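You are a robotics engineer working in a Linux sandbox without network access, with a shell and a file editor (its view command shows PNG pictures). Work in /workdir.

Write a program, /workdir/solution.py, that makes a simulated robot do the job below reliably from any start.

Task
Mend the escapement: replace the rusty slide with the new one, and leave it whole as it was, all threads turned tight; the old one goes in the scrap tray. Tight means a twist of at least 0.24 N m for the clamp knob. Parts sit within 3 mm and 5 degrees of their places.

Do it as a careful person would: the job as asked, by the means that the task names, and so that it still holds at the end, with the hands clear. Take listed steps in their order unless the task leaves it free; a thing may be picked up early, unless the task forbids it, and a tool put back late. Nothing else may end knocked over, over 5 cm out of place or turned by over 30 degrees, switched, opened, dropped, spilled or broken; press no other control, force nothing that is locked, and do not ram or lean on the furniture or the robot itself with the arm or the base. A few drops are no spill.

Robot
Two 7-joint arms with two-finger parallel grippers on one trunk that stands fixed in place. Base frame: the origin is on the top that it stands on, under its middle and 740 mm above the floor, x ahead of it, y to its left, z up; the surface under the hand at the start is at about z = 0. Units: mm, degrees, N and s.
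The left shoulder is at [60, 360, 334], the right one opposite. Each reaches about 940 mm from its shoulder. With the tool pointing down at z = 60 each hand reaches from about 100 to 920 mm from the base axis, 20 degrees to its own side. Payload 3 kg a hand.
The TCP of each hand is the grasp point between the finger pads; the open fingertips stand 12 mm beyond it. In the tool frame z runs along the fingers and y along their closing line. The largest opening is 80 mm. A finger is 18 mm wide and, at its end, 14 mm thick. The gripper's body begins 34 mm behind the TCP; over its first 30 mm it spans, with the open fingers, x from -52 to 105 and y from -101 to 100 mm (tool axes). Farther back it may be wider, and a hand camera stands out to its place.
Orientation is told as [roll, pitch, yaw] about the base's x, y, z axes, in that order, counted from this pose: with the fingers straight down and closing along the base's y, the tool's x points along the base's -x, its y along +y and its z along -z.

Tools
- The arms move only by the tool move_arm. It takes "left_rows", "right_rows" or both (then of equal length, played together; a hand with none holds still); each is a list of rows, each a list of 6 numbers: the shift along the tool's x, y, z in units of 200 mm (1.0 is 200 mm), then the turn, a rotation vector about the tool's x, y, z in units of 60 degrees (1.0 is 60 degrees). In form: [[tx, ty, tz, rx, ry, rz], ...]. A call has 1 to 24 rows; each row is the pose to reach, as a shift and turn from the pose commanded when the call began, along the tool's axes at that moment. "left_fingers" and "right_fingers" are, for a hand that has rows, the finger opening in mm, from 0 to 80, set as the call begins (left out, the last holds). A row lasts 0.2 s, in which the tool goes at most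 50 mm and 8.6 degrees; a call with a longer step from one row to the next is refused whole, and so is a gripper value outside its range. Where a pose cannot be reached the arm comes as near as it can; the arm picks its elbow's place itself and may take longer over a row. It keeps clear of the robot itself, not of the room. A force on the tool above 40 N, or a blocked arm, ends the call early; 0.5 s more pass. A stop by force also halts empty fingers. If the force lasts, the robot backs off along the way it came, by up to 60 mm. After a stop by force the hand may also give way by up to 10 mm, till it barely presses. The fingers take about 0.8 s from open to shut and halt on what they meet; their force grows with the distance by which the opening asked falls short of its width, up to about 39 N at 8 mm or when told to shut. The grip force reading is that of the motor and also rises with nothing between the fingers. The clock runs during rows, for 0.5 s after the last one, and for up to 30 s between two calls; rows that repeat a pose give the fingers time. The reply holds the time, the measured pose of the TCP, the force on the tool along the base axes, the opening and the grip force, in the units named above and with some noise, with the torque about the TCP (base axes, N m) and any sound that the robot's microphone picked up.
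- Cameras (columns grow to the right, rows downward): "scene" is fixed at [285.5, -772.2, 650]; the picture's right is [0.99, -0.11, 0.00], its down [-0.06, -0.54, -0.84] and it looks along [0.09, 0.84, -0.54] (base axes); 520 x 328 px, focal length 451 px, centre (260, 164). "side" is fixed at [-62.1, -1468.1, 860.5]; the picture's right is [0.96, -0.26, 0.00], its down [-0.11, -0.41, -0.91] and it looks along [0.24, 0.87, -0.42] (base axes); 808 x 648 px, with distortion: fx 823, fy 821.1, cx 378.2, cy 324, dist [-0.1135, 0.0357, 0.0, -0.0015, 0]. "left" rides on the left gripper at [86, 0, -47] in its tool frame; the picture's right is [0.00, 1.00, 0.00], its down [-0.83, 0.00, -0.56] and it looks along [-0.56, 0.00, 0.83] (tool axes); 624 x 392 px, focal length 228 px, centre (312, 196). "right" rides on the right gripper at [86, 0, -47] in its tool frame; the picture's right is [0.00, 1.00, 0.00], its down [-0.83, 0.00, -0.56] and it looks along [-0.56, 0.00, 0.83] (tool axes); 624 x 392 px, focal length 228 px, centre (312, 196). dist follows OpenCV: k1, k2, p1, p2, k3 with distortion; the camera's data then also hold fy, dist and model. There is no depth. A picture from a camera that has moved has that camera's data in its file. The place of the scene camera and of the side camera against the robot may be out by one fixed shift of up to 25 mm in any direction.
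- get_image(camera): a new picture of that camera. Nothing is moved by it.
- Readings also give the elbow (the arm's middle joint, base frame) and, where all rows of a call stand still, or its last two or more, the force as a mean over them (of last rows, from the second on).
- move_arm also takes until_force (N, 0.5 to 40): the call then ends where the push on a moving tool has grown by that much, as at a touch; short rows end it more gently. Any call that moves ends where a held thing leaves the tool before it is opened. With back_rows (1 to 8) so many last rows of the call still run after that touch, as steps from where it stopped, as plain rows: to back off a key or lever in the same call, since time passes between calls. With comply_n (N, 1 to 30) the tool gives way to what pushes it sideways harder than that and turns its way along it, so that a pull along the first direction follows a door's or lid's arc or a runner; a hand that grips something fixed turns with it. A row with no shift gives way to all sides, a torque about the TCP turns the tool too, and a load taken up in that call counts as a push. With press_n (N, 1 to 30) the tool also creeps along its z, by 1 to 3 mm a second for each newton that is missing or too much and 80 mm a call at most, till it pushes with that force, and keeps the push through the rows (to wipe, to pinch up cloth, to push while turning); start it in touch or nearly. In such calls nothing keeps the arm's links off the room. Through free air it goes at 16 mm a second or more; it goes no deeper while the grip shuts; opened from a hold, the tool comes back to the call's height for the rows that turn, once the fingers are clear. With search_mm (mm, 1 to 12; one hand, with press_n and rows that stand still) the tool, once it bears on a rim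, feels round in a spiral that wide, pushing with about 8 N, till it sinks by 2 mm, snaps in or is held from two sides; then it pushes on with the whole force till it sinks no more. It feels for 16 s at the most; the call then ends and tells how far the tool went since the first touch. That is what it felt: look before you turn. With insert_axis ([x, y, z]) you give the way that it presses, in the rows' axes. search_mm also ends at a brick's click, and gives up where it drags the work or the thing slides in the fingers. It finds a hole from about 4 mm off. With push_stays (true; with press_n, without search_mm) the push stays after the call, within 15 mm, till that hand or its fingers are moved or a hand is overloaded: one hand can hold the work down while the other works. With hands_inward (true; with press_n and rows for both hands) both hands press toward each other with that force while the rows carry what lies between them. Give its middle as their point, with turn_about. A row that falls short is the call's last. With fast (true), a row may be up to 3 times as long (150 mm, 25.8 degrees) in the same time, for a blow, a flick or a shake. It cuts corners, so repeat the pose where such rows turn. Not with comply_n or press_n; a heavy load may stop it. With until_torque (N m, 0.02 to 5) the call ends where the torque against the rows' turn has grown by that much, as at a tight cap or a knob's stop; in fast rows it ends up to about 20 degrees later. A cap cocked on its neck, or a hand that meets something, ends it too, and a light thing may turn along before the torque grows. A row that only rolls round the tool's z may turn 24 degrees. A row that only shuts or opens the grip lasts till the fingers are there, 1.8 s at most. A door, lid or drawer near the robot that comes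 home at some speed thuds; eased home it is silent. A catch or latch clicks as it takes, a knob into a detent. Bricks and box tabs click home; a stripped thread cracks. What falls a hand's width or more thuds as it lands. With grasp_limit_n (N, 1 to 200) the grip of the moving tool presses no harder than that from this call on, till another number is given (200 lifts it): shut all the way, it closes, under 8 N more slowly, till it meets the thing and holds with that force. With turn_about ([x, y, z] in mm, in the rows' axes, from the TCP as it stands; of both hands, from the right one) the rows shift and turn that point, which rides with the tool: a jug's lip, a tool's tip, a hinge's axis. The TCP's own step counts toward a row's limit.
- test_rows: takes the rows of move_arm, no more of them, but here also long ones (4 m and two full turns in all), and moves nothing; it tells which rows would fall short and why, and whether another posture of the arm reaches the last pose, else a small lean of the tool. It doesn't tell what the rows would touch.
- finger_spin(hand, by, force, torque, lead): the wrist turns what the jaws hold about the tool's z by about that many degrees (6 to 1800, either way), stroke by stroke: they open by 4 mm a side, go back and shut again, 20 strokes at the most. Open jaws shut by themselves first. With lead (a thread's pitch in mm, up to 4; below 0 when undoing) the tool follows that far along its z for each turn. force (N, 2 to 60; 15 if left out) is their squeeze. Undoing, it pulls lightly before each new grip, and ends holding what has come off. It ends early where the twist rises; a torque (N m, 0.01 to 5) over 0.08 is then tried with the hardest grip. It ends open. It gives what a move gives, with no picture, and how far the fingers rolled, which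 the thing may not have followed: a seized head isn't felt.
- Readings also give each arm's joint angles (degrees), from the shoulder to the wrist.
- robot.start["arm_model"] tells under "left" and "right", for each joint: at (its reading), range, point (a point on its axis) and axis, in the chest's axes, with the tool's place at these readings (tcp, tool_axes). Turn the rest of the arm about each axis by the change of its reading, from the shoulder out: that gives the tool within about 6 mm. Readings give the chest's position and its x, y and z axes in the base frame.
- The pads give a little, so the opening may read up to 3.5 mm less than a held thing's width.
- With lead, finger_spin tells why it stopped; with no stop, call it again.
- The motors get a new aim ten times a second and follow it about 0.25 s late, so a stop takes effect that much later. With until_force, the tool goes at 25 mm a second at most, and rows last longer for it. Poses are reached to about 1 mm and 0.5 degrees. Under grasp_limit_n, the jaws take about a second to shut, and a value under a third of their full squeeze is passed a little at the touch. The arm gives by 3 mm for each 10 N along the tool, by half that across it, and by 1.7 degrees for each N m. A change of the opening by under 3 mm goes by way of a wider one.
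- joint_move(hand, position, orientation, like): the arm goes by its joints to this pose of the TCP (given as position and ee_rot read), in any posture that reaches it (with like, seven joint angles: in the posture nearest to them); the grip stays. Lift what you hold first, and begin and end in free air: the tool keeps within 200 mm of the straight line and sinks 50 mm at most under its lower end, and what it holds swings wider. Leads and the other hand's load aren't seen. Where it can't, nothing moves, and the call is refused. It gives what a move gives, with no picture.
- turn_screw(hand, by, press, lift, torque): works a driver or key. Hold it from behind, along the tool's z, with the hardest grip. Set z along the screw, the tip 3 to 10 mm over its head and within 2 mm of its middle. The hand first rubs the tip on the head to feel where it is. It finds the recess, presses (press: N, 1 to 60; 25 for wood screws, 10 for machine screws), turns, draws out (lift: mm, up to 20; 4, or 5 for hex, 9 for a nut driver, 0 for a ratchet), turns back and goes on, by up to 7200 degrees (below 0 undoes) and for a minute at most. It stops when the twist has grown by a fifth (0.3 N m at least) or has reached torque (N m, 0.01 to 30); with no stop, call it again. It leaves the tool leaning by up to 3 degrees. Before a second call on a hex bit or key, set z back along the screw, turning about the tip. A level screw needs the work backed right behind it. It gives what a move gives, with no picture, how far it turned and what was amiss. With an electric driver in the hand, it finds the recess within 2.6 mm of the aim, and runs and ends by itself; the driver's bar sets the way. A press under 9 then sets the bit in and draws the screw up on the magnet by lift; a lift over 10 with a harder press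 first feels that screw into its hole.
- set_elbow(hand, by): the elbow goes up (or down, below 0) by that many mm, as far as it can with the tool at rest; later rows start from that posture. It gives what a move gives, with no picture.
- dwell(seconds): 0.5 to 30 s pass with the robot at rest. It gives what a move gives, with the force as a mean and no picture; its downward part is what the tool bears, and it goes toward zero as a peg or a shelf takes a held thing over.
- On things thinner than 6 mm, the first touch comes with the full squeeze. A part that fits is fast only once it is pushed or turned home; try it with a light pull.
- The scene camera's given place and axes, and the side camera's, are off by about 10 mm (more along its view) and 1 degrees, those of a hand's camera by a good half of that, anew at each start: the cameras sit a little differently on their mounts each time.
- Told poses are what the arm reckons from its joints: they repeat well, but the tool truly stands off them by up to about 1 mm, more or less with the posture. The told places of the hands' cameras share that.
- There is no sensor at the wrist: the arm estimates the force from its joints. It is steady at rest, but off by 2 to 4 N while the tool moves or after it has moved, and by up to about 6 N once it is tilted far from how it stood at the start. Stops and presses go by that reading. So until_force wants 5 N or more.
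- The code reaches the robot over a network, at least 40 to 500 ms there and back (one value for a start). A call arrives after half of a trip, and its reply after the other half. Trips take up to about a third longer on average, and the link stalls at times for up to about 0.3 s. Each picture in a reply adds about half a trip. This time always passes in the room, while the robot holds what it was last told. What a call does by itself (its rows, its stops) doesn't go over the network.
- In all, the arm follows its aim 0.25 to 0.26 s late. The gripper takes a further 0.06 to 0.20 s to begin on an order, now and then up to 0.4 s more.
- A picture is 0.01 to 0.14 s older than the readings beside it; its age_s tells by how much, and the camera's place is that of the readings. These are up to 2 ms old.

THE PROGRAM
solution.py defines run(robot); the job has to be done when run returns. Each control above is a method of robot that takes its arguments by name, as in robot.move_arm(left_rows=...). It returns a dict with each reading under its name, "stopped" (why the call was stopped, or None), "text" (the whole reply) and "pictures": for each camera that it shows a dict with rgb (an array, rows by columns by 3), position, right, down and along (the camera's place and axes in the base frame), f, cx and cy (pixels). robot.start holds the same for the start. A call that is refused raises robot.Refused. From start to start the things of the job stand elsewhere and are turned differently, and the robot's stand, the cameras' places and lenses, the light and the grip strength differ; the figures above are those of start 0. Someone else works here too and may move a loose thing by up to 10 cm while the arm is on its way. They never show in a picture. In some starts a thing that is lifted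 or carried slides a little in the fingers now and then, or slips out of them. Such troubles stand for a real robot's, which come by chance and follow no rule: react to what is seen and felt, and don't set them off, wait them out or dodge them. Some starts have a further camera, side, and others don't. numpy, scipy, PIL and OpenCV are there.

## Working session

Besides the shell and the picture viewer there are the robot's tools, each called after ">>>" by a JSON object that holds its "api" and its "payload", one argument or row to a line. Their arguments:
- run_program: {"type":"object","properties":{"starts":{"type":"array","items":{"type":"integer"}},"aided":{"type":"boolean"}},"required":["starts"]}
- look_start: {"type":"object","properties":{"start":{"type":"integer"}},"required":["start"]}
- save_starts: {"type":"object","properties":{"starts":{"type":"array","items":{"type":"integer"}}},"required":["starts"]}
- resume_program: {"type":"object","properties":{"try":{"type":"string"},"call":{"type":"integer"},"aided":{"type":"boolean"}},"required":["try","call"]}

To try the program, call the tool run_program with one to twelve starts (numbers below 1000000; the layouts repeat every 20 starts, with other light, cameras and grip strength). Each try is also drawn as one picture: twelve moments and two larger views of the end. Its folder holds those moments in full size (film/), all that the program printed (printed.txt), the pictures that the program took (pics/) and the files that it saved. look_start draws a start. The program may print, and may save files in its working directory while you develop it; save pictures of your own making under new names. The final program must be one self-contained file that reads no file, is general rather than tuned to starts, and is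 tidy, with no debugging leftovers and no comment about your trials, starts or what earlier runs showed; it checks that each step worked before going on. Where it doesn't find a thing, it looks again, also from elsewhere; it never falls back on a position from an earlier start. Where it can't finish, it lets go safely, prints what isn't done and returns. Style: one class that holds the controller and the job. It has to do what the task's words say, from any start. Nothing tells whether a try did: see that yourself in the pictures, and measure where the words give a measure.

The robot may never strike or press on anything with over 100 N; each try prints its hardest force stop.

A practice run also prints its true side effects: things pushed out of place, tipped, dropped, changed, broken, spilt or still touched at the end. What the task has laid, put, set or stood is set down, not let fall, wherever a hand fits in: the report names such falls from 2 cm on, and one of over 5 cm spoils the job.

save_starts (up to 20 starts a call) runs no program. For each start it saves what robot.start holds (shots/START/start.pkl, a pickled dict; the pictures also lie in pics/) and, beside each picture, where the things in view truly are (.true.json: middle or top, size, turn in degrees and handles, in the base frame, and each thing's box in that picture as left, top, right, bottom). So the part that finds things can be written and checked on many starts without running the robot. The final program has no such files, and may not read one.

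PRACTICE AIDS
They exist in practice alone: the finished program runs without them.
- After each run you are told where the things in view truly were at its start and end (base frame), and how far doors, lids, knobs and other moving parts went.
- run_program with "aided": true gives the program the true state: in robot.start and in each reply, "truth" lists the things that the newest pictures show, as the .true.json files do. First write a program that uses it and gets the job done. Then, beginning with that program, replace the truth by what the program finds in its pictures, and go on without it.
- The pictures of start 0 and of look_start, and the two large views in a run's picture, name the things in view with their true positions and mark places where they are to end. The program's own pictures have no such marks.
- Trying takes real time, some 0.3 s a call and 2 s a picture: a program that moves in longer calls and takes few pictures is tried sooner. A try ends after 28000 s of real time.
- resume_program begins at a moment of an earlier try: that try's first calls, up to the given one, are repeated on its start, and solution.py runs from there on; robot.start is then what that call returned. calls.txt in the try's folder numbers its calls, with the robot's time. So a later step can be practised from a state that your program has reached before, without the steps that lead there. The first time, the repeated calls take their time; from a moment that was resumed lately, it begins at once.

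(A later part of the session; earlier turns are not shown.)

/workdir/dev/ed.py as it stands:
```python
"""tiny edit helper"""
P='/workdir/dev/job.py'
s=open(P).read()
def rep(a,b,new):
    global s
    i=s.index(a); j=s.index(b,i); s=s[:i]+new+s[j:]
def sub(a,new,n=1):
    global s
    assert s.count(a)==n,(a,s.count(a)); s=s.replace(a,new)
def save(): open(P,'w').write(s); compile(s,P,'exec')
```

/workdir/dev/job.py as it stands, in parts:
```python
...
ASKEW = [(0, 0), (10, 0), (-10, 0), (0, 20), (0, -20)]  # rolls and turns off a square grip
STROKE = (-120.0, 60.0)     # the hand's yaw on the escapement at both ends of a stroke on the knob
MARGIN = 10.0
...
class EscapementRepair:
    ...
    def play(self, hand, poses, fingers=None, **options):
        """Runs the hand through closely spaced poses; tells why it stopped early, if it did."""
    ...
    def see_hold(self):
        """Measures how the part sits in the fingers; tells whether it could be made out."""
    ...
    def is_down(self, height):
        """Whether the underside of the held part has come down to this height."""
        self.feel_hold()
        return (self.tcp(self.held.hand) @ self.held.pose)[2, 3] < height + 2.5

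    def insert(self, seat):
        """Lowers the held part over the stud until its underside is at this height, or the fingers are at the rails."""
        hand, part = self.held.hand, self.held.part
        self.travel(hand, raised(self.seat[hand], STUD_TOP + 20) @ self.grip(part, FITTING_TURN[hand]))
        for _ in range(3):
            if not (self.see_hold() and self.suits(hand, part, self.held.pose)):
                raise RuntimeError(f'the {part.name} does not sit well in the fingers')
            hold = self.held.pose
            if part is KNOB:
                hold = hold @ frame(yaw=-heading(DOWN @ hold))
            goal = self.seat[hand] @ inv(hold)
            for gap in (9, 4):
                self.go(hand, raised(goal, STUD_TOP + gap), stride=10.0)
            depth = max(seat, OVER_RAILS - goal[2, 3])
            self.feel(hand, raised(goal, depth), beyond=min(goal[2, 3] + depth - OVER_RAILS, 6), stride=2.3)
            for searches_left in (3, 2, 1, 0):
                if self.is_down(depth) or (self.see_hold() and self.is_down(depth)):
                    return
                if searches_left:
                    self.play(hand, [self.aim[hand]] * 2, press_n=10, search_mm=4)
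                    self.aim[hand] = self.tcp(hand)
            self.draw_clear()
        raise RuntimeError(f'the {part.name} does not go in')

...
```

```bash
cd /workdir; for s in 044_start206 045_start218 045_start216; do echo $s; awk '{printf "%s:%s%.1f ", $1, substr($4,1,1), $2-p; p=$2}' runs/$s/calls.txt | fold -w 220; echo; done
```

```text
044_start206
1:m1.8 2:j1.5 3:m2.8 4:g0.0 5:m2.2 6:g0.1 7:m2.2 8:g0.1 9:m5.9 10:g0.0 11:m2.0 12:g0.1 13:m5.4 14:m1.6 15:g0.0 16:m4.0 17:g0.1 18:m6.0 19:j2.2 20:j2.7 21:m3.9 22:g0.1 23:m2.0 24:g0.1 25:m5.4 26:m1.5 27:g0.1 28:m4.0 29:g0
.0 30:m2.1 31:g0.0 32:m2.8 33:m1.8 34:g0.0 35:m1.3 36:m1.4 37:m2.1 38:m1.4 39:m2.2 40:g0.0 41:m1.1 42:m1.2 43:m2.2 44:m1.3 45:m2.2 46:g0.0 47:m1.3 48:m1.6 49:m2.2 50:m1.3 51:m2.2 52:g0.0 53:m1.2 54:m1.9 55:m2.1 56:m1.4 5
7:m2.1 58:g0.1 59:m1.3 60:m1.1 61:m2.2 62:m1.3 63:m2.2 64:g0.0 65:m1.3 66:m1.1 67:m2.2 68:m1.3 69:m2.3 70:g0.1 71:m1.2 72:m1.6 73:m2.2 74:m0.9 75:m2.2 76:g0.0 77:m1.3 78:m1.1 79:m2.2 80:m0.7 81:m0.8 82:m1.3 83:m2.2 84:g0
.0 85:m1.2 86:m1.5 87:m2.1 88:m0.8 89:m0.7 90:m1.4 91:m2.2 92:g0.1 93:m1.2 94:m1.7 95:m2.1 96:m0.8 97:m0.7 98:m1.0 99:m2.1 100:g0.1 101:m1.2 102:m1.1 103:m2.2 104:m0.7 105:m0.8 106:m0.9 107:m2.2 108:g0.0 109:m1.2 110:m1.
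2 111:m2.1 112:m0.8 113:m0.7 114:m1.4 115:m2.1 116:g0.1 117:m1.3 118:m1.1 119:m2.2 120:m0.8 121:m1.6 122:t0.9 123:m3.5 124:g0.1 125:m1.1 126:m2.3 127:m1.0 128:m1.9 129:g0.1 130:m3.8 131:m1.4 132:j3.0 133:j2.8 134:m3.8 13
5:m0.9 136:m2.4 137:g0.0 138:m1.8 139:m2.5 140:t1.0 141:m4.8 142:g0.0 143:m1.3 144:m1.5 145:m1.1 146:m1.8 147:g0.0 148:m3.3 149:m1.1 150:m2.4 151:m1.1 152:m3.4 153:t0.2 154:m4.8 155:g0.1 156:g0.2 157:m1.0 158:m2.8 159:m1
.1 160:m1.8 161:g0.0 162:t0.4 163:m3.6 164:g0.1 165:m4.2 166:g0.0 167:m1.1 168:m2.3 169:m1.0 170:m1.3 171:m3.4 172:g0.1 173:m1.2 174:m1.0 175:m3.9 176:g0.0 177:m7.3 178:m1.0 179:m1.7 180:g0.1 181:t0.2 182:m3.5 183:g0.1 1
84:m4.0 185:g0.0 186:m1.1 187:m2.3 188:m1.7 189:m1.3 190:m4.8 191:g0.1 192:m1.4 193:m0.9 194:m3.6 195:m1.0 196:m1.5 197:g0.1 198:m3.7 199:j2.7 200:j2.7 201:t0.0 202:m4.6 203:g0.0 204:m4.1 205:g0.1 206:m1.8 207:m2.3 208:m
1.7 209:m1.1 210:m4.4 211:g0.0 212:m1.7 213:m0.9 214:m1.6 215:g0.1 216:m4.3 217:m1.0 218:m1.3 219:m1.8 220:g0.0 221:m2.4 222:m1.1 223:g0.1 224:m1.2 225:m1.5 226:m2.2 227:m1.3 228:m2.2 229:g0.0 230:m1.2 231:m1.5 232:m2.6 
233:m1.4 234:m2.1 235:g0.1 236:m1.1 237:m1.6 238:m2.9 239:m1.4 240:m2.1 241:g0.1 242:m1.2 243:m1.7 244:m2.2 245:m0.9 246:m2.2 247:g0.0 248:m1.2 249:m1.6 250:m2.1 251:m1.4 252:m2.2 253:g0.0 254:m1.2 255:m1.5 256:m2.6 257:
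m1.4 258:m2.1 259:g0.1 260:m1.1 261:m1.6 262:m2.1 263:m1.0 264:m2.1 265:g0.1 266:m1.2 267:m1.5 268:m2.6 269:m0.9 270:m2.2 271:g0.0 272:m1.2 273:m1.5 274:m3.0 275:m1.3 276:m2.3 277:g0.1 278:m1.2 279:m1.5 280:m2.8 281:m1.0
 282:m2.1 283:g0.1 284:m1.3 285:m1.1 286:m5.4 287:m0.9 288:m1.4 289:g0.0 290:m1.2 291:m2.3 292:m2.2 293:m2.1 294:m2.1 295:g0.1 296:m1.2 297:m1.5 298:m2.1 299:m1.0 300:m1.9 301:g0.1 302:m1.2 303:m1.6 304:m2.9 305:m0.9 306
:m0.8 307:g0.0 308:m1.4 309:m1.7 310:m1.3 311:m1.1 312:m0.8 313:g0.0 314:m1.3 315:m1.7 316:m0.9 317:m1.1 318:m1.4 319:g0.0 320:m2.9 
045_start218
1:m1.3 2:j1.3 3:m3.4 4:g0.2 5:m2.5 6:g0.2 7:m2.5 8:g0.2 9:m5.8 10:g0.2 11:m2.3 12:g0.3 13:m5.7 14:m1.9 15:g0.3 16:m4.3 17:g0.2 18:m5.5 19:j2.9 20:j2.6 21:m4.0 22:g0.2 23:m2.3 24:g0.2 25:m5.7 26:m1.7 27:g0.3 28:m4.2 29:g0
.2 30:m2.3 31:g0.2 32:m3.0 33:m2.0 34:g0.2 35:m1.6 36:m1.2 37:m2.3 38:m1.4 39:m2.4 40:g0.2 41:m1.5 42:m1.8 43:m2.4 44:m1.2 45:m2.4 46:g0.2 47:m1.4 48:m1.9 49:m2.3 50:m1.2 51:m2.4 52:g0.2 53:m1.5 54:m1.8 55:m2.4 56:m1.4 5
7:m2.3 58:g0.2 59:m1.5 60:m1.9 61:m2.3 62:m1.1 63:m2.4 64:g0.2 65:m1.5 66:m1.9 67:m2.5 68:m1.2 69:m2.3 70:g0.3 71:m1.5 72:m1.7 73:m2.3 74:m1.2 75:m2.3 76:g0.3 77:m1.5 78:m1.7 79:m2.3 80:m0.9 81:m1.1 82:m1.3 83:m2.3 84:g0
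.3 85:m1.4 86:m1.8 87:m2.4 88:m0.9 89:m0.9 90:m1.2 91:m2.3 92:g0.3 93:m1.4 94:m1.4 95:m2.4 96:m0.9 97:m0.9 98:m1.8 99:m2.3 100:g0.2 101:m1.5 102:m1.9 103:m2.4 104:m0.9 105:m1.0 106:m1.5 107:m2.5 108:g0.2 109:m1.6 110:m1.
3 111:m2.4 112:m1.0 113:m0.9 114:m1.8 115:m2.3 116:g0.2 117:m1.6 118:m1.9 119:m2.3 120:m0.9 121:m1.8 122:t1.6 123:m3.8 124:g0.2 125:m1.4 126:m2.9 127:m1.2 128:m2.1 129:g0.3 130:m4.1 131:j2.5 132:j3.7 133:m4.3 134:m1.1 13
5:m2.6 136:g0.2 137:m1.5 138:m2.7 139:t1.3 140:m4.2 141:g0.2 142:m1.3 143:m1.9 144:m1.2 145:m1.9 146:g0.4 147:m3.1 148:m1.4 149:m2.5 150:m1.4 151:m3.6 152:t0.4 153:m5.2 154:g0.2 155:g0.4 156:m1.4 157:m2.6 158:m1.1 159:m1
.9 160:g0.3 161:t0.7 162:m4.4 163:g0.2 164:m4.5 165:g0.3 166:m1.3 167:m2.6 168:m1.1 169:m1.6 170:t0.9 171:m4.5 172:g0.3 173:m1.3 174:m2.7 175:m1.3 176:m2.0 177:g0.2 178:t0.7 179:m1.9 180:g0.2 181:m4.5 182:g0.2 183:m1.4 1
84:m2.6 185:m1.4 186:m1.5 187:m4.6 188:g0.2 189:m1.5 190:m1.2 191:m3.4 192:g0.2 193:m4.0 194:m1.1 195:m2.0 196:g0.2 197:t0.4 198:m3.4 199:g0.2 200:m4.5 201:g0.2 202:m1.4 203:m2.5 204:m1.9 205:m1.5 206:m4.2 207:g0.2 208:m
1.7 209:m1.2 210:m3.8 211:m1.9 212:m1.8 213:g0.2 214:m3.9 215:j3.1 216:j2.9 217:t0.3 218:m3.7 219:g0.2 220:m4.4 221:g0.2 222:m1.4 223:m2.5 224:m1.2 225:m1.5 226:m3.8 227:g0.2 228:m1.6 229:m1.1 230:m2.3 231:m1.1 232:m1.5 
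233:m2.0 234:g0.2 235:m2.7 236:m1.4 237:g0.2 238:m1.5 239:m1.5 240:m2.4 241:m1.1 242:m2.4 243:g0.2 244:m1.5 245:m1.7 246:m3.6 247:m1.1 248:m2.4 249:g0.2 250:m1.5 251:m1.7 252:m2.4 253:m1.3 254:m2.5 255:g0.2 256:m1.6 257:
m1.7 258:m2.7 259:m1.6 260:m2.3 261:g0.2 262:m1.6 263:m1.7 264:m2.4 265:m1.6 266:m2.4 267:g0.2 268:m1.6 269:m1.9 270:m2.0 271:m1.3 272:m1.6 273:g0.2 274:m1.7 275:m1.9 276:m5.6 277:m1.1 278:m1.6 279:g0.2 280:m1.5 281:m1.6
 282:m2.4 283:m1.6 284:m3.0 285:g0.2 286:m1.6 287:m1.5 288:m2.3 289:m1.6 290:m2.3 291:g0.3 292:m1.5 293:m1.8 294:m3.5 295:m1.6 296:m2.3 297:g0.3 298:m1.5 299:m1.6 300:m2.3 301:m1.6 302:m2.5 303:g0.2 304:m1.5 305:m1.6 306
:m2.3 307:m1.6 308:m2.3 309:g0.2 310:m1.6 311:m1.7 312:m2.6 313:m1.5 314:m2.4 315:g0.2 316:m1.6 317:m1.7 318:m1.4 319:m1.2 320:m1.1 321:g0.3 322:m1.8 323:m1.8 324:m3.3 325:m2.0 326:m1.1 327:g0.3 328:m1.6 329:m1.9 330:m4.
6 331:m1.4 332:m1.2 333:g0.2 334:m1.5 335:m1.4 336:m1.2 337:m1.3 338:m1.5 339:g0.3 340:m3.1 
045_start216
1:j1.5 2:m2.9 3:g0.3 4:m2.5 5:g0.1 6:m2.4 7:g0.1 8:m5.6 9:g0.2 10:m2.1 11:g0.2 12:m5.5 13:m1.7 14:g0.2 15:m4.2 16:g0.1 17:m5.9 18:j3.0 19:j2.9 20:m3.9 21:g0.2 22:m2.2 23:g0.2 24:m5.5 25:m1.7 26:g0.2 27:m4.2 28:g0.1 29:m2
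.2 30:g0.2 31:m2.9 32:m1.9 33:g0.2 34:m1.4 35:m1.1 36:m2.3 37:m1.1 38:m2.3 39:g0.1 40:m1.4 41:m1.6 42:m2.3 43:m1.1 44:m2.3 45:g0.2 46:m1.3 47:m1.8 48:m2.4 49:m1.2 50:m2.3 51:g0.2 52:m1.3 53:m1.3 54:m2.2 55:m1.1 56:m2.3 5
7:g0.2 58:m1.3 59:m1.3 60:m2.3 61:m1.1 62:m2.2 63:g0.2 64:m1.4 65:m1.1 66:m2.3 67:m1.1 68:m2.3 69:g0.1 70:m1.4 71:m1.8 72:m2.3 73:m1.0 74:m2.4 75:g0.2 76:m1.3 77:m1.4 78:m2.2 79:m0.9 80:m0.9 81:m1.1 82:m2.4 83:g0.1 84:m1
.4 85:m1.2 86:m2.3 87:m0.9 88:m0.9 89:m1.1 90:m2.2 91:g0.2 92:m1.4 93:m1.6 94:m2.3 95:m0.9 96:m0.9 97:m1.1 98:m2.2 99:g0.2 100:m1.3 101:m1.8 102:m2.5 103:m0.8 104:m0.9 105:m1.1 106:m2.2 107:g0.2 108:m1.4 109:m1.1 110:m2.
3 111:m0.9 112:m0.8 113:m1.1 114:m2.3 115:g0.2 116:m1.3 117:m1.7 118:m2.2 119:m0.9 120:m1.7 121:t1.1 122:m3.7 123:g0.2 124:m1.3 125:m3.2 126:m1.1 127:m2.0 128:g0.2 129:m4.0 130:m1.8 131:j2.9 132:j3.5 133:m4.0 134:m1.1 13
5:m2.4 136:g0.2 137:m1.9 138:m2.9 139:m1.5 140:m1.4 141:m4.5 142:g0.2 143:m2.4 144:g0.1 145:m2.5 146:g0.1 147:t3.1 148:m3.5 149:g0.2 150:t0.2 151:m2.3 152:g0.3 153:t0.3 154:m2.3 155:g0.2 156:m6.0 157:m1.1 158:m2.5 159:g0
.1 160:m1.8 161:m2.7 162:t1.2 163:m4.5 164:g0.2 165:m1.4 166:m1.9 167:m1.0 168:m2.0 169:g0.1 170:m3.3 171:m1.2 172:m2.5 173:m1.1 174:m3.3 175:t0.4 176:m4.9 177:g0.2 178:g0.4 179:m1.2 180:m2.9 181:m1.2 182:m2.1 183:g0.2 1
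84:t0.6 185:m5.1 186:g0.2 187:m4.4 188:g0.1 189:m1.3 190:m2.4 191:m1.1 192:m1.9 193:m2.9 194:g0.2 195:m1.4 196:m1.1 197:m4.5 198:g0.2 199:m3.3 200:m1.5 201:m1.9 202:g0.2 203:t0.3 204:m3.3 205:g0.2 206:m4.2 207:g0.2 208:m
1.1 209:m2.5 210:m1.8 211:m1.5 212:m4.5 213:g0.2 214:m1.4 215:m1.1 216:m3.6 217:m1.1 218:m1.7 219:g0.2 220:m3.8 221:j3.4 222:j2.8 223:t0.1 224:m4.3 225:g0.2 226:m4.4 227:g0.2 228:m1.1 229:m2.5 230:m1.8 231:m1.5 232:m4.5 
233:g0.1 234:m1.9 235:m1.1 236:m1.6 237:g0.2 238:m4.8 239:m1.1 240:m1.4 241:m1.9 242:g0.2 243:m2.6 244:m1.2 245:g0.2 246:m1.4 247:m1.7 248:m2.3 249:m1.0 250:m2.3 251:g0.2 252:m1.3 253:m1.7 254:m2.4 255:m1.1 256:m2.2 257:
g0.2 258:m1.4 259:m1.7 260:m2.2 261:m1.1 262:m2.3 263:g0.1 264:m1.4 265:m1.5 266:m2.3 267:m1.1 268:m2.2 269:g0.2 270:m1.4 271:m1.7 272:m2.2 273:m1.2 274:m2.2 275:g0.2 276:m1.4 277:m1.8 278:m2.3 279:m1.3 280:m2.3 281:g0.1
 282:m1.4 283:m1.7 284:m2.3 285:m1.2 286:m2.4 287:g0.1 288:m1.4 289:m1.5 290:m2.3 291:m1.0 292:m2.4 293:g0.1 294:m1.4 295:m1.7 296:m3.1 297:m1.1 298:m2.4 299:g0.2 300:m1.4 301:m1.7 302:m2.3 303:m1.1 304:m2.2 305:g0.2 306
:m1.4 307:m1.7 308:m2.6 309:m1.1 310:m2.2 311:g0.2 312:m1.4 313:m1.7 314:m2.7 315:m1.1 316:m2.3 317:g0.2 318:m1.4 319:m1.6 320:m1.2 321:m1.1 322:m1.1 323:g0.1 324:m1.4 325:m1.2 326:m1.6 327:m1.1 328:m0.8 329:g0.2 330:m1.
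4 331:m1.8 332:m1.3 333:m1.2 334:m0.9 335:g0.2 336:m1.4 337:m1.6 338:m1.4 339:m1.0 340:m1.5 341:g0.2 342:m3.1 
```

```bash
cd /workdir; grep -H "passed its limit" runs/04*/log.txt runs/03[5-9]*/log.txt | sed 's/  */ /g' | cut -c1-330; echo; grep -H "search_mm" runs/04*/log.txt | sed 's/  */ /g; s/runs.//; s/.log.txt//; s/{.*}//; s/stopped in row//; s/; the commanded.*//; s/ j \[[^]]*\]//' | cut -c1-230
```

```text
runs/040_start112/log.txt: 358 #208 L 2 {'press_n': 10, 'search_mm': 4} [240.3, 28.9, 61.4] [-0.3, 0.4, -90.2] F [0.3, -0.4, -1.0] Tz 0.09 op 23.8 40.9 j [81, 11, -16, 158, 15, 12, -40] STOP stopped in row 2 (left hand): the force on the tool passed its limit at 40 N (the readings are from after the 
runs/041_start121/log.txt: 333 #199 R 2 {'press_n': 10, 'search_mm': 4} [290.2, -119.1, 78.7] [0.1, 0.8, 89.6] F [-0.2, -0.2, 0.5] Tz -0.07 op 41.5 41.9 j [26, 2, 19, 167, -5, 12, -39] STOP stopped in row 2 (right hand): the force on the tool passed its limit at 40 N (the readings are from after the ['the right tool went since t
runs/035_start106/log.txt: 229 #141 R 6 {'until_force': 7} [449.9, -269.9, 22.7] [0.0, 0.3, 134.6] F [-3.2, 0.9, -2.5] Tz 0.05 op 35.8 0.0 j [21, 20, -5, 153, 13, 6, -131] STOP stopped in row 4 (right hand): the force on the tool passed its limit at 40 N (the readings are from after the 
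runs/037_start114/log.txt: 305 #191 L 0 {'hand': 'left', 'position': [495.71795024629097, 421.23616442242877, 450.0], 'orientation': [0.0, 0.0, 8.0], 'like': [-8.0, 0.0, 0.0, 120.0, 0.0, 70.0, 0.0]} [655.3, -60.4, 402.3] [-0.3, -10.5, 7.2] F [-3.0, 1.2, 0.0] Tz 0.12 op 37.8 0.0 j [56, 30, -27, 71, 7, 73, 39] STOP stopped (left h
runs/037_start114/log.txt: 340 #210 L 0 {'hand': 'left', 'position': [495.71795024629097, 421.23616442242877, 450.0], 'orientation': [0.0, 0.0, 8.0], 'like': [-8.0, 0.0, 0.0, 120.0, 0.0, 70.0, 0.0]} [654.8, -42.8, 405.1] [-0.1, -9.8, 6.5] F [-1.4, 3.8, 1.8] Tz -0.02 op 37.8 0.0 j [55, 28, -27, 74, 6, 73, 37] STOP stopped (left h
runs/037_start119/log.txt: 239 #146 L 8 [289.3, -20.1, 100.4] [0.1, -0.1, -114.3] F [1.4, 1.1, -1.4] Tz 0.0 op 34.8 41.0 j [49, 10, 9, 148, -4, 22, -53] STOP stopped in row 6 (left hand): the force on the tool passed its limit at 40 N (the readings are from after the 

040_start112: 358 #208 L 2  [240.3, 28.9, 61.4] [-0.3, 0.4, -90.2] F [0.3, -0.4, -1.0] Tz 0.09 op 23.8 40.9 STOP  2 (left hand): the force on the tool passed its limit at 40 N (the readings are from after the 
041_start121: 331 #198 R 2  [289.7, -120.0, 78.8] [0.1, 0.7, 89.6] F [0.7, -2.0, 10.1] Tz -0.03 op 41.5 42.2 ['the right tool went since the first touch: [-1.1, 0.7, -1.1]']
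041_start121: 333 #199 R 2  [290.2, -119.1, 78.7] [0.1, 0.8, 89.6] F [-0.2, -0.2, 0.5] Tz -0.07 op 41.5 41.9 STOP  2 (right hand): the force on the tool passed its limit at 40 N (the readings are from after the ['the right tool we
041_start121: 338 #200 R 2  [291.2, -120.2, 79.0] [0.1, 0.7, 89.2] F [-1.1, 1.0, -1.0] Tz -0.13 op 41.5 42.6 STOP  2 (right hand): it sank and bears again, or is held from two sides
041_start121: 385 #226 L 2  [290.3, -120.3, 99.1] [-0.2, 3.8, -89.4] F [-0.5, -1.4, 2.5] Tz 0.04 op 35.0 42.7 STOP  2 (left hand): it sank and bears again, or is held from two sides
041_start122: 407 #215 L 2  [339.7, -70.9, 98.8] [0.2, 2.4, -89.7] F [-0.7, 1.4, 1.1] Tz -0.01 op 35.1 44.3 STOP  2 (left hand): it sank and bears again, or is held from two sides
041_start123: 352 #213 L 2  [340.1, -19.3, 98.9] [-0.2, 3.8, -90.1] F [-1.2, 0.1, 2.3] Tz -0.02 op 35.0 37.1 STOP  2 (left hand): it sank and bears again, or is held from two sides
041_start127: 383 #219 L 2  [290.1, -120.8, 99.5] [0.4, 4.1, -89.2] F [-0.4, 0.5, -0.4] Tz 0.18 op 35.1 40.4 STOP  2 (left hand): it sank and bears again, or is held from two sides
041_start128: 354 #219 L 2  [340.0, -119.7, 99.1] [-0.2, 2.6, -90.1] F [-1.6, -1.2, 0.7] Tz 0.08 op 35.0 38.3 STOP  2 (left hand): it sank and bears again, or is held from two sides
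041_start131: 368 #215 L 2  [339.9, -119.9, 99.2] [0.0, 2.6, -90.6] F [-0.5, -0.1, -2.1] Tz -0.19 op 35.1 41.3 STOP  2 (left hand): it sank and bears again, or is held from two sides
041_start132: 481 #263 L 2  [239.7, 29.5, 99.4] [0.0, 2.3, -89.6] F [1.2, 1.2, -1.9] Tz 0.19 op 35.1 31.5 STOP  2 (left hand): it sank and bears again, or is held from two sides
042_start133: 348 #216 L 2  [340.1, -18.5, 99.6] [0.3, 3.0, -89.2] F [-1.6, -0.8, 1.0] Tz -0.07 op 35.1 39.8 STOP  2 (left hand): it sank and bears again, or is held from two sides
042_start135: 564 #310 L 2  [290.0, -70.8, 100.0] [0.2, 2.3, -90.3] F [0.2, 0.4, 0.9] Tz 0.11 op 35.0 43.8 STOP  2 (left hand): it sank and bears again, or is held from two sides
042_start138: 398 #237 R 2  [340.9, -19.8, 76.0] [0.0, 0.2, 89.9] F [-2.1, 2.6, 1.2] Tz -0.13 op 41.8 41.5 STOP  2 (right hand): it sank and bears again, or is held from two sides
042_start139: 350 #220 L 2  [291.6, -19.7, 101.2] [4.0, 0.1, -89.1] F [0.7, -0.3, 2.0] Tz -0.05 op 35.3 35.1 STOP  2 (left hand): it sank and bears again, or is held from two sides
042_start140: 384 #222 L 2  [240.3, -18.7, 99.3] [-0.3, 2.6, -89.5] F [0.0, -1.6, -1.2] Tz -0.02 op 35.0 38.1 STOP  2 (left hand): it sank and bears again, or is held from two sides
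042_start141: 386 #226 L 2  [289.8, -120.6, 100.3] [0.1, 5.6, -90.6] F [-1.8, -0.8, 1.5] Tz -0.02 op 35.1 42.3 STOP  2 (left hand): it sank and bears again, or is held from two sides
042_start142: 357 #214 L 2  [339.9, -69.4, 98.1] [-0.1, 2.4, -89.7] F [-2.8, -2.2, 2.9] Tz 0.07 op 35.1 36.9 STOP  2 (left hand): it sank and bears again, or is held from two sides
042_start150: 473 #222 L 2  [240.3, 30.1, 99.2] [-0.4, 3.7, -90.0] F [0.0, 1.1, 3.3] Tz 0.13 op 35.1 41.4 STOP  2 (left hand): it sank and bears again, or is held from two sides
043_start146: 498 #278 L 2  [290.0, -70.2, 98.6] [0.0, 2.3, -90.6] F [-0.9, 0.0, 1.6] Tz 0.04 op 35.0 43.1 STOP  2 (left hand): it sank and bears again, or is held from two sides
043_start148: 479 #283 L 2  [340.0, -120.2, 98.9] [-0.2, 4.0, -89.9] F [0.6, 1.1, 1.4] Tz 0.17 op 35.1 43.6 STOP  2 (left hand): it sank and bears again, or is held from two sides
043_start149: 447 #277 L 2  [290.0, 30.0, 99.6] [0.2, 2.9, -89.2] F [0.3, -0.9, 0.7] Tz 0.04 op 35.1 42.5 STOP  2 (left hand): it sank and bears again, or is held from two sides
043_start153: 520 #298 L 2  [339.9, -19.9, 99.4] [0.0, 3.0, -90.5] F [1.6, 0.4, 1.6] Tz -0.03 op 35.0 44.1 STOP  2 (left hand): it sank and bears again, or is held from two sides
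046_start210: 390 #224 L 2  [240.0, 29.7, 98.8] [-0.2, 2.1, -90.2] F [1.3, -0.2, -0.6] Tz -0.11 op 35.1 40.0 STOP  2 (left hand): it sank and bears again, or is held from two sides
```

```bash
cd /workdir; W=220 dev/L 040 112 345 362; ls runs/044_start206/pics | grep -E "^17[0-9]"; ls runs/045_start216/pics | grep -E "^19[0-9]"; ls runs/045_start218/pics | grep -E "^1(8[89]|9[0-9])"
cat > solution.py <<'E'
def run(robot):
    s = robot.start
    hand = min(('left', 'right'), key=lambda h: robot.dwell(seconds=0.5)[h + '_position'][2])
    def show(tag, r):
        print(tag, r['t'], r[hand + '_position'], r[hand + '_ee_rot'], r[hand + '_force'], r['stopped'], [l for l in r['text'].split('\n') if 'touch' in l])
    show('before', robot.dwell(seconds=0.5))
    for i in range(2):
        show('search', robot.move_arm(**{hand + '_rows': [[0] * 6] * 2}, press_n=10, search_mm=4))
E
```

```text
 345 #202 L 3 {'until_force': 20} [241.4,-180.4,31.7] [-0.2,0.3,-0.8] F [0.9,-1.1,-2.0] Tz 0.0 op 23.8 41.0 j [92,36,-18,120,24,28,54] 
 345 > insert 42 
 345 > travel left <240.6 29.3 123.0|0.0 0.0 -90.3 v> 
 349 #203 L 17 [240.2,30.2,123.0] [-0.1,0,-90.2] F [-0.4,-1,-2.4] Tz 0.13 op 23.8 41.1 j [78,-3,-18,161,-2,22,-27] 
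 349 < hold True <-0.3 0.2 -16.1|0.3 -0.3 -0.1>
 351 #205 L 3 [240.3,28.9,111.1] [0,0,-90.2] F [-0.5,-0.9,-1.6] Tz 0.06 op 23.8 40.4 j [79,0,-18,160,0,20,-29] 
 352 #206 L 2 [240.3,28.6,106.2] [-0.4,0.4,-90.2] F [0.1,-0.6,-2.7] Tz 0.07 op 23.8 40.8 j [79,1,-17,160,1,20,-29] 
 356 #207 L 19 {'until_force': 8.0} [240.6,29.1,69.6] [-0.4,0.4,-90.2] F [-0.5,-1.1,-2.8] Tz 0.13 op 23.8 40.2 j [82,9,-18,159,12,13,-38] STOP r 17 (left hand): force
 358 #208 L 2 {'press_n': 10,'search_mm': 4} [240.3,28.9,61.4] [-0.3,0.4,-90.2] F [0.3,-0.4,-1.0] Tz 0.09 op 23.8 40.9 j [81,11,-16,158,15,12,-40] STOP r 2 (left hand): the force on the tool passed its limit at 40 N (the
 359 #209 L 1 {gl: 200,f: 38.0} [240.4,28.8,61.4] [-0.3,0.4,-90.2] F [0.6,-0.6,0.8] Tz 0.09 op 37.9 0.0 j [81,11,-16,158,15,12,-40] 
 361 #210 L 6 [240.3,29.1,130.0] [-0.4,0.4,-90.2] F [0.1,-0.4,0.4] Tz -0.02 op 37.9 0.0 j [82,-4,-22,160,-4,25,-26] 
 361 > check_seated left new slide 
 361 > fit_in cover plate 
 361 > pick_up cover plate 
 361 > choose_grip cover plate 
 361 > best_in_reach 20 
 361 > swing left 8.00 
170_right.json
170_right.png
176_right.json
176_right.png
191_right.json
191_right.png
197_right.json
197_right.png
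188_right.json
188_right.png
193_right.json
193_right.png
196_right.json
196_right.png
199_right.json
199_right.png
```

>>> {"api": "resume_program", "payload": {
  "try": "044_start206",
  "call": 176
}}

```text
start 206: the program ran to its end; ended at 295 s after 5 calls; force stops 1, the hardest at 40 N; side effects: esc slide is still touched; picture: runs/047_start206/film.png
truly, at the start (base frame, mm): new slide middle [456.0, -118.0, 10.0], turned -114.0 degrees; cover plate middle [290.0, -70.0, 68.0], turned -90.0 degrees; clamp knob middle [290.0, -70.0, 87.0], turned -90.0 degrees; scrap tray top [260.0, 210.0, 4.0], turned -90.0 degrees; leaflet middle [536.0, 185.0, 133.0], turned -84.0 degrees; scrap tray middle [260.0, 210.0, 15.0], turned -90.0 degrees
truly, at the end (base frame, mm): new slide middle [290.0, -70.0, 54.0], turned -90.0 degrees; cover plate middle [540.0, -240.0, 5.0], turned -90.0 degrees; clamp knob middle [389.0, -239.0, 15.0], turned 121.0 degrees; rusty slide middle [261.0, 210.0, 14.0], turned -150.0 degrees; scrap tray top [260.0, 210.0, 4.0], turned -90.0 degrees; scrap tray middle [260.0, 210.0, 15.0], turned -90.0 degrees; leaflet middle [536.0, 185.0, 133.0], turned -84.0 degrees
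before 272.7 [290.5, -69.6, 71.1] [-0.1, 2.5, 89.4] [0.4, -0.5, -1.9] None []
search 282.9 [289.5, -68.5, 61.7] [-0.1, 2.0, 89.9] [1.1, -0.4, -1.6] stopped in row 2 (right hand): it sank and bears again, or is held from two sides; the commanded pose is now the measured one ['the right tool went since the first touch: [-0.5, 0.7, -0.1]']
search 294.6 [289.6, -68.9, 61.5] [0.2, 0.7, 90.0] [1.1, 0.4, -2.2] stopped in row 2 (right hand): the force on the tool passed its limit at 40 N (the readings are from after the stop); the commanded pose is now the measured one ['the right tool went since the first touch: [0.1, -0.5, -0.1]']
```

```bash
cd /workdir; cat > solution.py <<'E'
def run(robot):
    r = robot.dwell(seconds=0.5)
    hand = min(('left', 'right'), key=lambda h: r[h + '_position'][2])
    def show(tag, r):
        print(tag, r['t'], r[hand + '_position'], r[hand + '_ee_rot'], r[hand + '_force'], (r['stopped'] or '')[30:80], [l[-22:] for l in r['text'].split('\n') if 'touch' in l])
    show('before', r)
    show('press', robot.move_arm(**{hand + '_rows': [[0] * 6] * 6}, press_n=10))
    for i in range(3):
        show('search', robot.move_arm(**{hand + '_rows': [[0] * 6] * 2}, press_n=10, search_mm=2))
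E
```

```text
(no output)
```

>>> {"api": "resume_program", "payload": {
  "try": "044_start206",
  "call": 176
}}

```text
start 206: the program ran to its end; ended at 298 s after 5 calls; force stops 1, the hardest at 40 N; side effects: esc slide is still touched; picture: runs/048_start206/film.png
truly, at the start (base frame, mm): new slide middle [456.0, -118.0, 10.0], turned -114.0 degrees; cover plate middle [290.0, -70.0, 68.0], turned -90.0 degrees; clamp knob middle [290.0, -70.0, 87.0], turned -90.0 degrees; scrap tray top [260.0, 210.0, 4.0], turned -90.0 degrees; leaflet middle [536.0, 185.0, 133.0], turned -84.0 degrees; scrap tray middle [260.0, 210.0, 15.0], turned -90.0 degrees
truly, at the end (base frame, mm): new slide middle [290.0, -70.0, 55.0], turned -90.0 degrees; cover plate middle [540.0, -240.0, 5.0], turned -90.0 degrees; clamp knob middle [389.0, -239.0, 15.0], turned 121.0 degrees; rusty slide middle [261.0, 210.0, 14.0], turned -150.0 degrees; scrap tray top [260.0, 210.0, 4.0], turned -90.0 degrees; scrap tray middle [260.0, 210.0, 15.0], turned -90.0 degrees; leaflet middle [536.0, 185.0, 133.0], turned -84.0 degrees
before 270.6 [290.5, -69.4, 71.0] [-0.1, 2.5, 89.4] [0.4, -0.5, -1.9]  []
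press 272.4 [290.1, -69.2, 61.4] [0.0, 2.6, 89.3] [-4.5, 0.7, 2.4]  []
search 276.4 [289.8, -68.4, 61.5] [-0.1, 2.8, 89.3] [-0.2, -0.9, -2.5]  the force on the tool passed its limit at 40 N (t ['ouch: [-0.1, 0.8, 0.2]']
search 293.4 [289.9, -70.0, 61.5] [0.0, 1.6, 90.7] [0.8, 1.0, 6.1]  ['ch: [-0.1, -1.5, -0.2]']
search 297.9 [290.2, -68.9, 61.9] [0.1, 1.9, 90.1] [0.2, -0.6, -2.0]  it sank and bears again, or is held from two side ['touch: [0.4, 0.7, 0.4]']
```

>>> {"api": "resume_program", "payload": {
  "try": "045_start216",
  "call": 198
}}

```text
start 216: the program ran to its end; ended at 348 s after 5 calls; force stops 0; side effects: esc slide is still touched; picture: runs/049_start216/film.png
truly, at the start (base frame, mm): new slide middle [417.0, -81.0, 10.0], turned -63.0 degrees; cover plate middle [290.0, -120.0, 68.0], turned -90.0 degrees; clamp knob middle [290.0, -120.0, 87.0], turned -90.0 degrees; rusty slide middle [290.0, -120.0, 52.0], turned -90.0 degrees; scrap tray top [260.0, 160.0, 4.0], turned -90.0 degrees; leaflet middle [483.0, 236.0, 133.0], turned -92.0 degrees
truly, at the end (base frame, mm): new slide middle [290.0, -119.0, 54.0], turned -90.0 degrees; cover plate middle [540.0, -149.0, 5.0], turned -46.0 degrees; clamp knob middle [421.0, -270.0, 15.0], turned 121.0 degrees; rusty slide middle [262.0, 160.0, 14.0], turned -150.0 degrees; scrap tray top [260.0, 160.0, 4.0], turned -90.0 degrees; scrap tray middle [260.0, 160.0, 15.0], turned -90.0 degrees; leaflet middle [483.0, 236.0, 133.0], turned -92.0 degrees
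before 330.1 [290.4, -119.6, 66.3] [-0.1, -0.6, 88.7] [1.0, 0.3, -1.2]  []
press 331.9 [290.3, -119.8, 61.6] [0.0, -0.6, 89.0] [-0.2, -2.4, 7.1]  []
search 336.3 [290.2, -118.6, 61.6] [-0.1, -0.2, 90.1] [0.7, -0.2, -2.7]  it sank and bears again, or is held from two side ['ouch: [-0.2, 1.3, 0.0]']
search 341.6 [290.8, -119.9, 61.5] [0.2, 0.0, 89.7] [-0.4, -0.2, -2.5]  it sank and bears again, or is held from two side ['ouch: [0.6, -1.3, 0.2]']
search 348.1 [290.0, -118.6, 61.6] [0.0, 0.3, 89.7] [1.2, 0.6, -0.9]  it sank and bears again, or is held from two side ['ouch: [-0.6, 1.2, 0.1]']
```

>>> {"api": "resume_program", "payload": {
  "try": "045_start218",
  "call": 192
}}

```text
start 218: the program ran to its end; ended at 360 s after 5 calls; force stops 2, the hardest at 40 N; side effects: esc slide is still touched; picture: runs/050_start218/film.png
truly, at the start (base frame, mm): new slide middle [533.0, -27.0, 10.0], turned -96.0 degrees; cover plate middle [340.0, -20.0, 68.0], turned -90.0 degrees; clamp knob middle [340.0, -20.0, 87.0], turned -90.0 degrees; scrap tray top [310.0, 260.0, 4.0], turned -90.0 degrees; leaflet middle [541.0, 253.0, 133.0], turned -86.0 degrees; scrap tray middle [310.0, 260.0, 15.0], turned -90.0 degrees
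truly, at the end (base frame, mm): new slide middle [340.0, -19.0, 55.0], turned -90.0 degrees; cover plate middle [509.0, -150.0, 5.0], turned -90.0 degrees; clamp knob middle [330.0, -210.0, 15.0], turned 77.0 degrees; rusty slide middle [311.0, 260.0, 14.0], turned -150.0 degrees; scrap tray top [310.0, 260.0, 4.0], turned -90.0 degrees; scrap tray middle [310.0, 260.0, 15.0], turned -90.0 degrees; leaflet middle [541.0, 253.0, 133.0], turned -86.0 degrees
before 332.8 [341.4, -19.9, 79.6] [-0.2, 1.4, 88.7] [-0.6, -0.4, -3.0]  []
press 334.7 [341.7, -19.6, 79.5] [-0.2, 1.3, 88.7] [-0.3, -1.0, 7.2]  []
search 337.5 [340.5, -20.0, 62.4] [-0.6, 1.1, 89.2] [0.6, 0.5, -3.0]  the force on the tool passed its limit at 40 N (t ['h: [-1.1, -0.5, -16.9]']
search 354.8 [340.6, -19.9, 62.1] [-0.2, 1.3, 89.3] [2.1, -5.7, 5.9]  ['touch: [0.0, 0.2, 0.0]']
search 359.4 [340.4, -19.3, 62.1] [-0.3, 1.2, 89.5] [-0.2, -0.6, -4.0]  the force on the tool passed its limit at 40 N (t ['ouch: [-0.1, 0.5, 0.1]']
```

```bash
cd /workdir; cat > solution.py <<'E'
def run(robot):
    r = robot.dwell(seconds=0.5)
    hand = min(('left', 'right'), key=lambda h: r[h + '_position'][2])
    def show(tag, r):
        print(tag, r['t'], r[hand + '_position'], r[hand + '_ee_rot'], r[hand + '_force'], (r['stopped'] or '')[30:80], [l[-22:] for l in r['text'].split('\n') if 'touch' in l])
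    show('before', r)
    p0 = r[hand + '_position']
    import numpy as np
    from scipy.spatial.transform import Rotation
    def to(p, **k):
        q = robot.dwell(seconds=0.5)
        R = Rotation.from_euler('xyz', q[hand + '_ee_rot'], degrees=True).as_matrix() @ np.diag([-1, 1, -1])
        d = R.T @ (np.array(p) - q[hand + '_position']) / 200
        return robot.move_arm(**{hand + '_rows': [[*(d * (i + 1) / 8), 0, 0, 0] for i in range(8)]}, **k)
    for press in (10, 8, 6, 5, 10, 8, 6, 5):
        r = robot.move_arm(**{hand + '_rows': [[0] * 6] * 2}, press_n=press, search_mm=4)
        show('search %d' % press, r)
        to([*r[hand + '_position'][:2], 84], until_force=20)
        to([p0[0] + 0.3, p0[1], 84])
        to([p0[0] + 0.3, p0[1], 76], until_force=8)
E
```

```text
(no output)
```

>>> {"api": "resume_program", "payload": {
  "try": "045_start218",
  "call": 192
}}

```text
start 218: the program ran to its end; ended at 462 s after 57 calls; force stops 2, the hardest at 40 N; side effects: esc slide is still touched; picture: runs/051_start218/film.png
truly, at the start (base frame, mm): new slide middle [533.0, -27.0, 10.0], turned -96.0 degrees; cover plate middle [340.0, -20.0, 68.0], turned -90.0 degrees; clamp knob middle [340.0, -20.0, 87.0], turned -90.0 degrees; scrap tray top [310.0, 260.0, 4.0], turned -90.0 degrees; leaflet middle [541.0, 253.0, 133.0], turned -86.0 degrees; scrap tray middle [310.0, 260.0, 15.0], turned -90.0 degrees
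truly, at the end (base frame, mm): new slide middle [341.0, -20.0, 69.0], turned -90.0 degrees; cover plate middle [509.0, -150.0, 5.0], turned -90.0 degrees; clamp knob middle [330.0, -210.0, 15.0], turned 77.0 degrees; rusty slide middle [311.0, 260.0, 14.0], turned -150.0 degrees; scrap tray top [310.0, 260.0, 4.0], turned -90.0 degrees; scrap tray middle [310.0, 260.0, 15.0], turned -90.0 degrees; leaflet middle [541.0, 253.0, 133.0], turned -86.0 degrees
before 332.8 [341.4, -19.9, 79.4] [-0.2, 1.4, 88.7] [-0.5, -0.2, -3.0]  []
search 10 337.0 [340.7, -19.8, 62.1] [0.0, 1.3, 89.4] [-0.1, 1.6, -2.5]  it sank and bears again, or is held from two side ['h: [-0.9, -0.3, -17.2]']
search 8 354.3 [340.6, -19.0, 62.1] [0.0, 1.2, 89.8] [-0.8, -0.3, -3.0]  the force on the tool passed its limit at 40 N (t ['uch: [-0.8, 0.9, -3.2]']
search 6 370.4 [340.4, -22.2, 70.5] [0.1, 0.0, 89.9] [1.0, 0.2, -2.0]  it sank and bears again, or is held from two side ['ch: [-1.5, -2.4, -8.7]']
search 5 387.1 [340.3, -20.1, 61.8] [0.1, 0.0, 89.8] [0.6, -0.2, -3.4]  it sank and bears again, or is held from two side ['h: [-1.3, -0.8, -17.3]']
search 10 401.9 [340.5, -20.5, 62.0] [0.0, -0.3, 89.9] [0.3, 1.1, -3.8]  the force on the tool passed its limit at 40 N (t ['h: [-1.2, -0.5, -17.2]']
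search 8 418.6 [340.6, -20.4, 62.0] [-0.1, -0.2, 89.8] [0.6, 0.9, -2.1]  it sank and bears again, or is held from two side ['h: [-1.4, -0.2, -17.3]']
search 6 435.2 [340.4, -20.4, 61.8] [-0.1, -0.2, 89.8] [-0.2, 1.1, -3.2]  it sank and bears again, or is held from two side ['h: [-1.3, -0.5, -17.3]']
search 5 451.1 [340.4, -20.2, 61.8] [0.1, 0.0, 89.8] [0.2, 0.3, -3.2]  it sank and bears again, or is held from two side ['h: [-1.3, -0.2, -17.3]']
```

```bash
cd /workdir/dev; python3 - <<'E'
from ed import *
sub("""            for searches_left in (3, 2, 1, 0):
                if self.is_down(depth) or (self.see_hold() and self.is_down(depth)):
                    return
                if searches_left:
                    self.play(hand, [self.aim[hand]] * 2, press_n=10, search_mm=4)
""","""            for nudge in (*NUDGES, None):
                if self.is_down(depth) or (self.see_hold() and self.is_down(depth)):
                    return
                if nudge:
                    self.play(hand, [self.aim[hand]] * 6, **nudge)
""")
sub("""STROKE = (-120.0""","""NUDGES = [{'press_n': 8}] + [{'press_n': force, 'search_mm': 4} for force in (6, 10, 10)]   # for a part that hangs
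STROKE = (-120.0""")
save()
E
python3 unused.py; ./mk; awk 'length>120' job.py
```

```text
[] 1321
```

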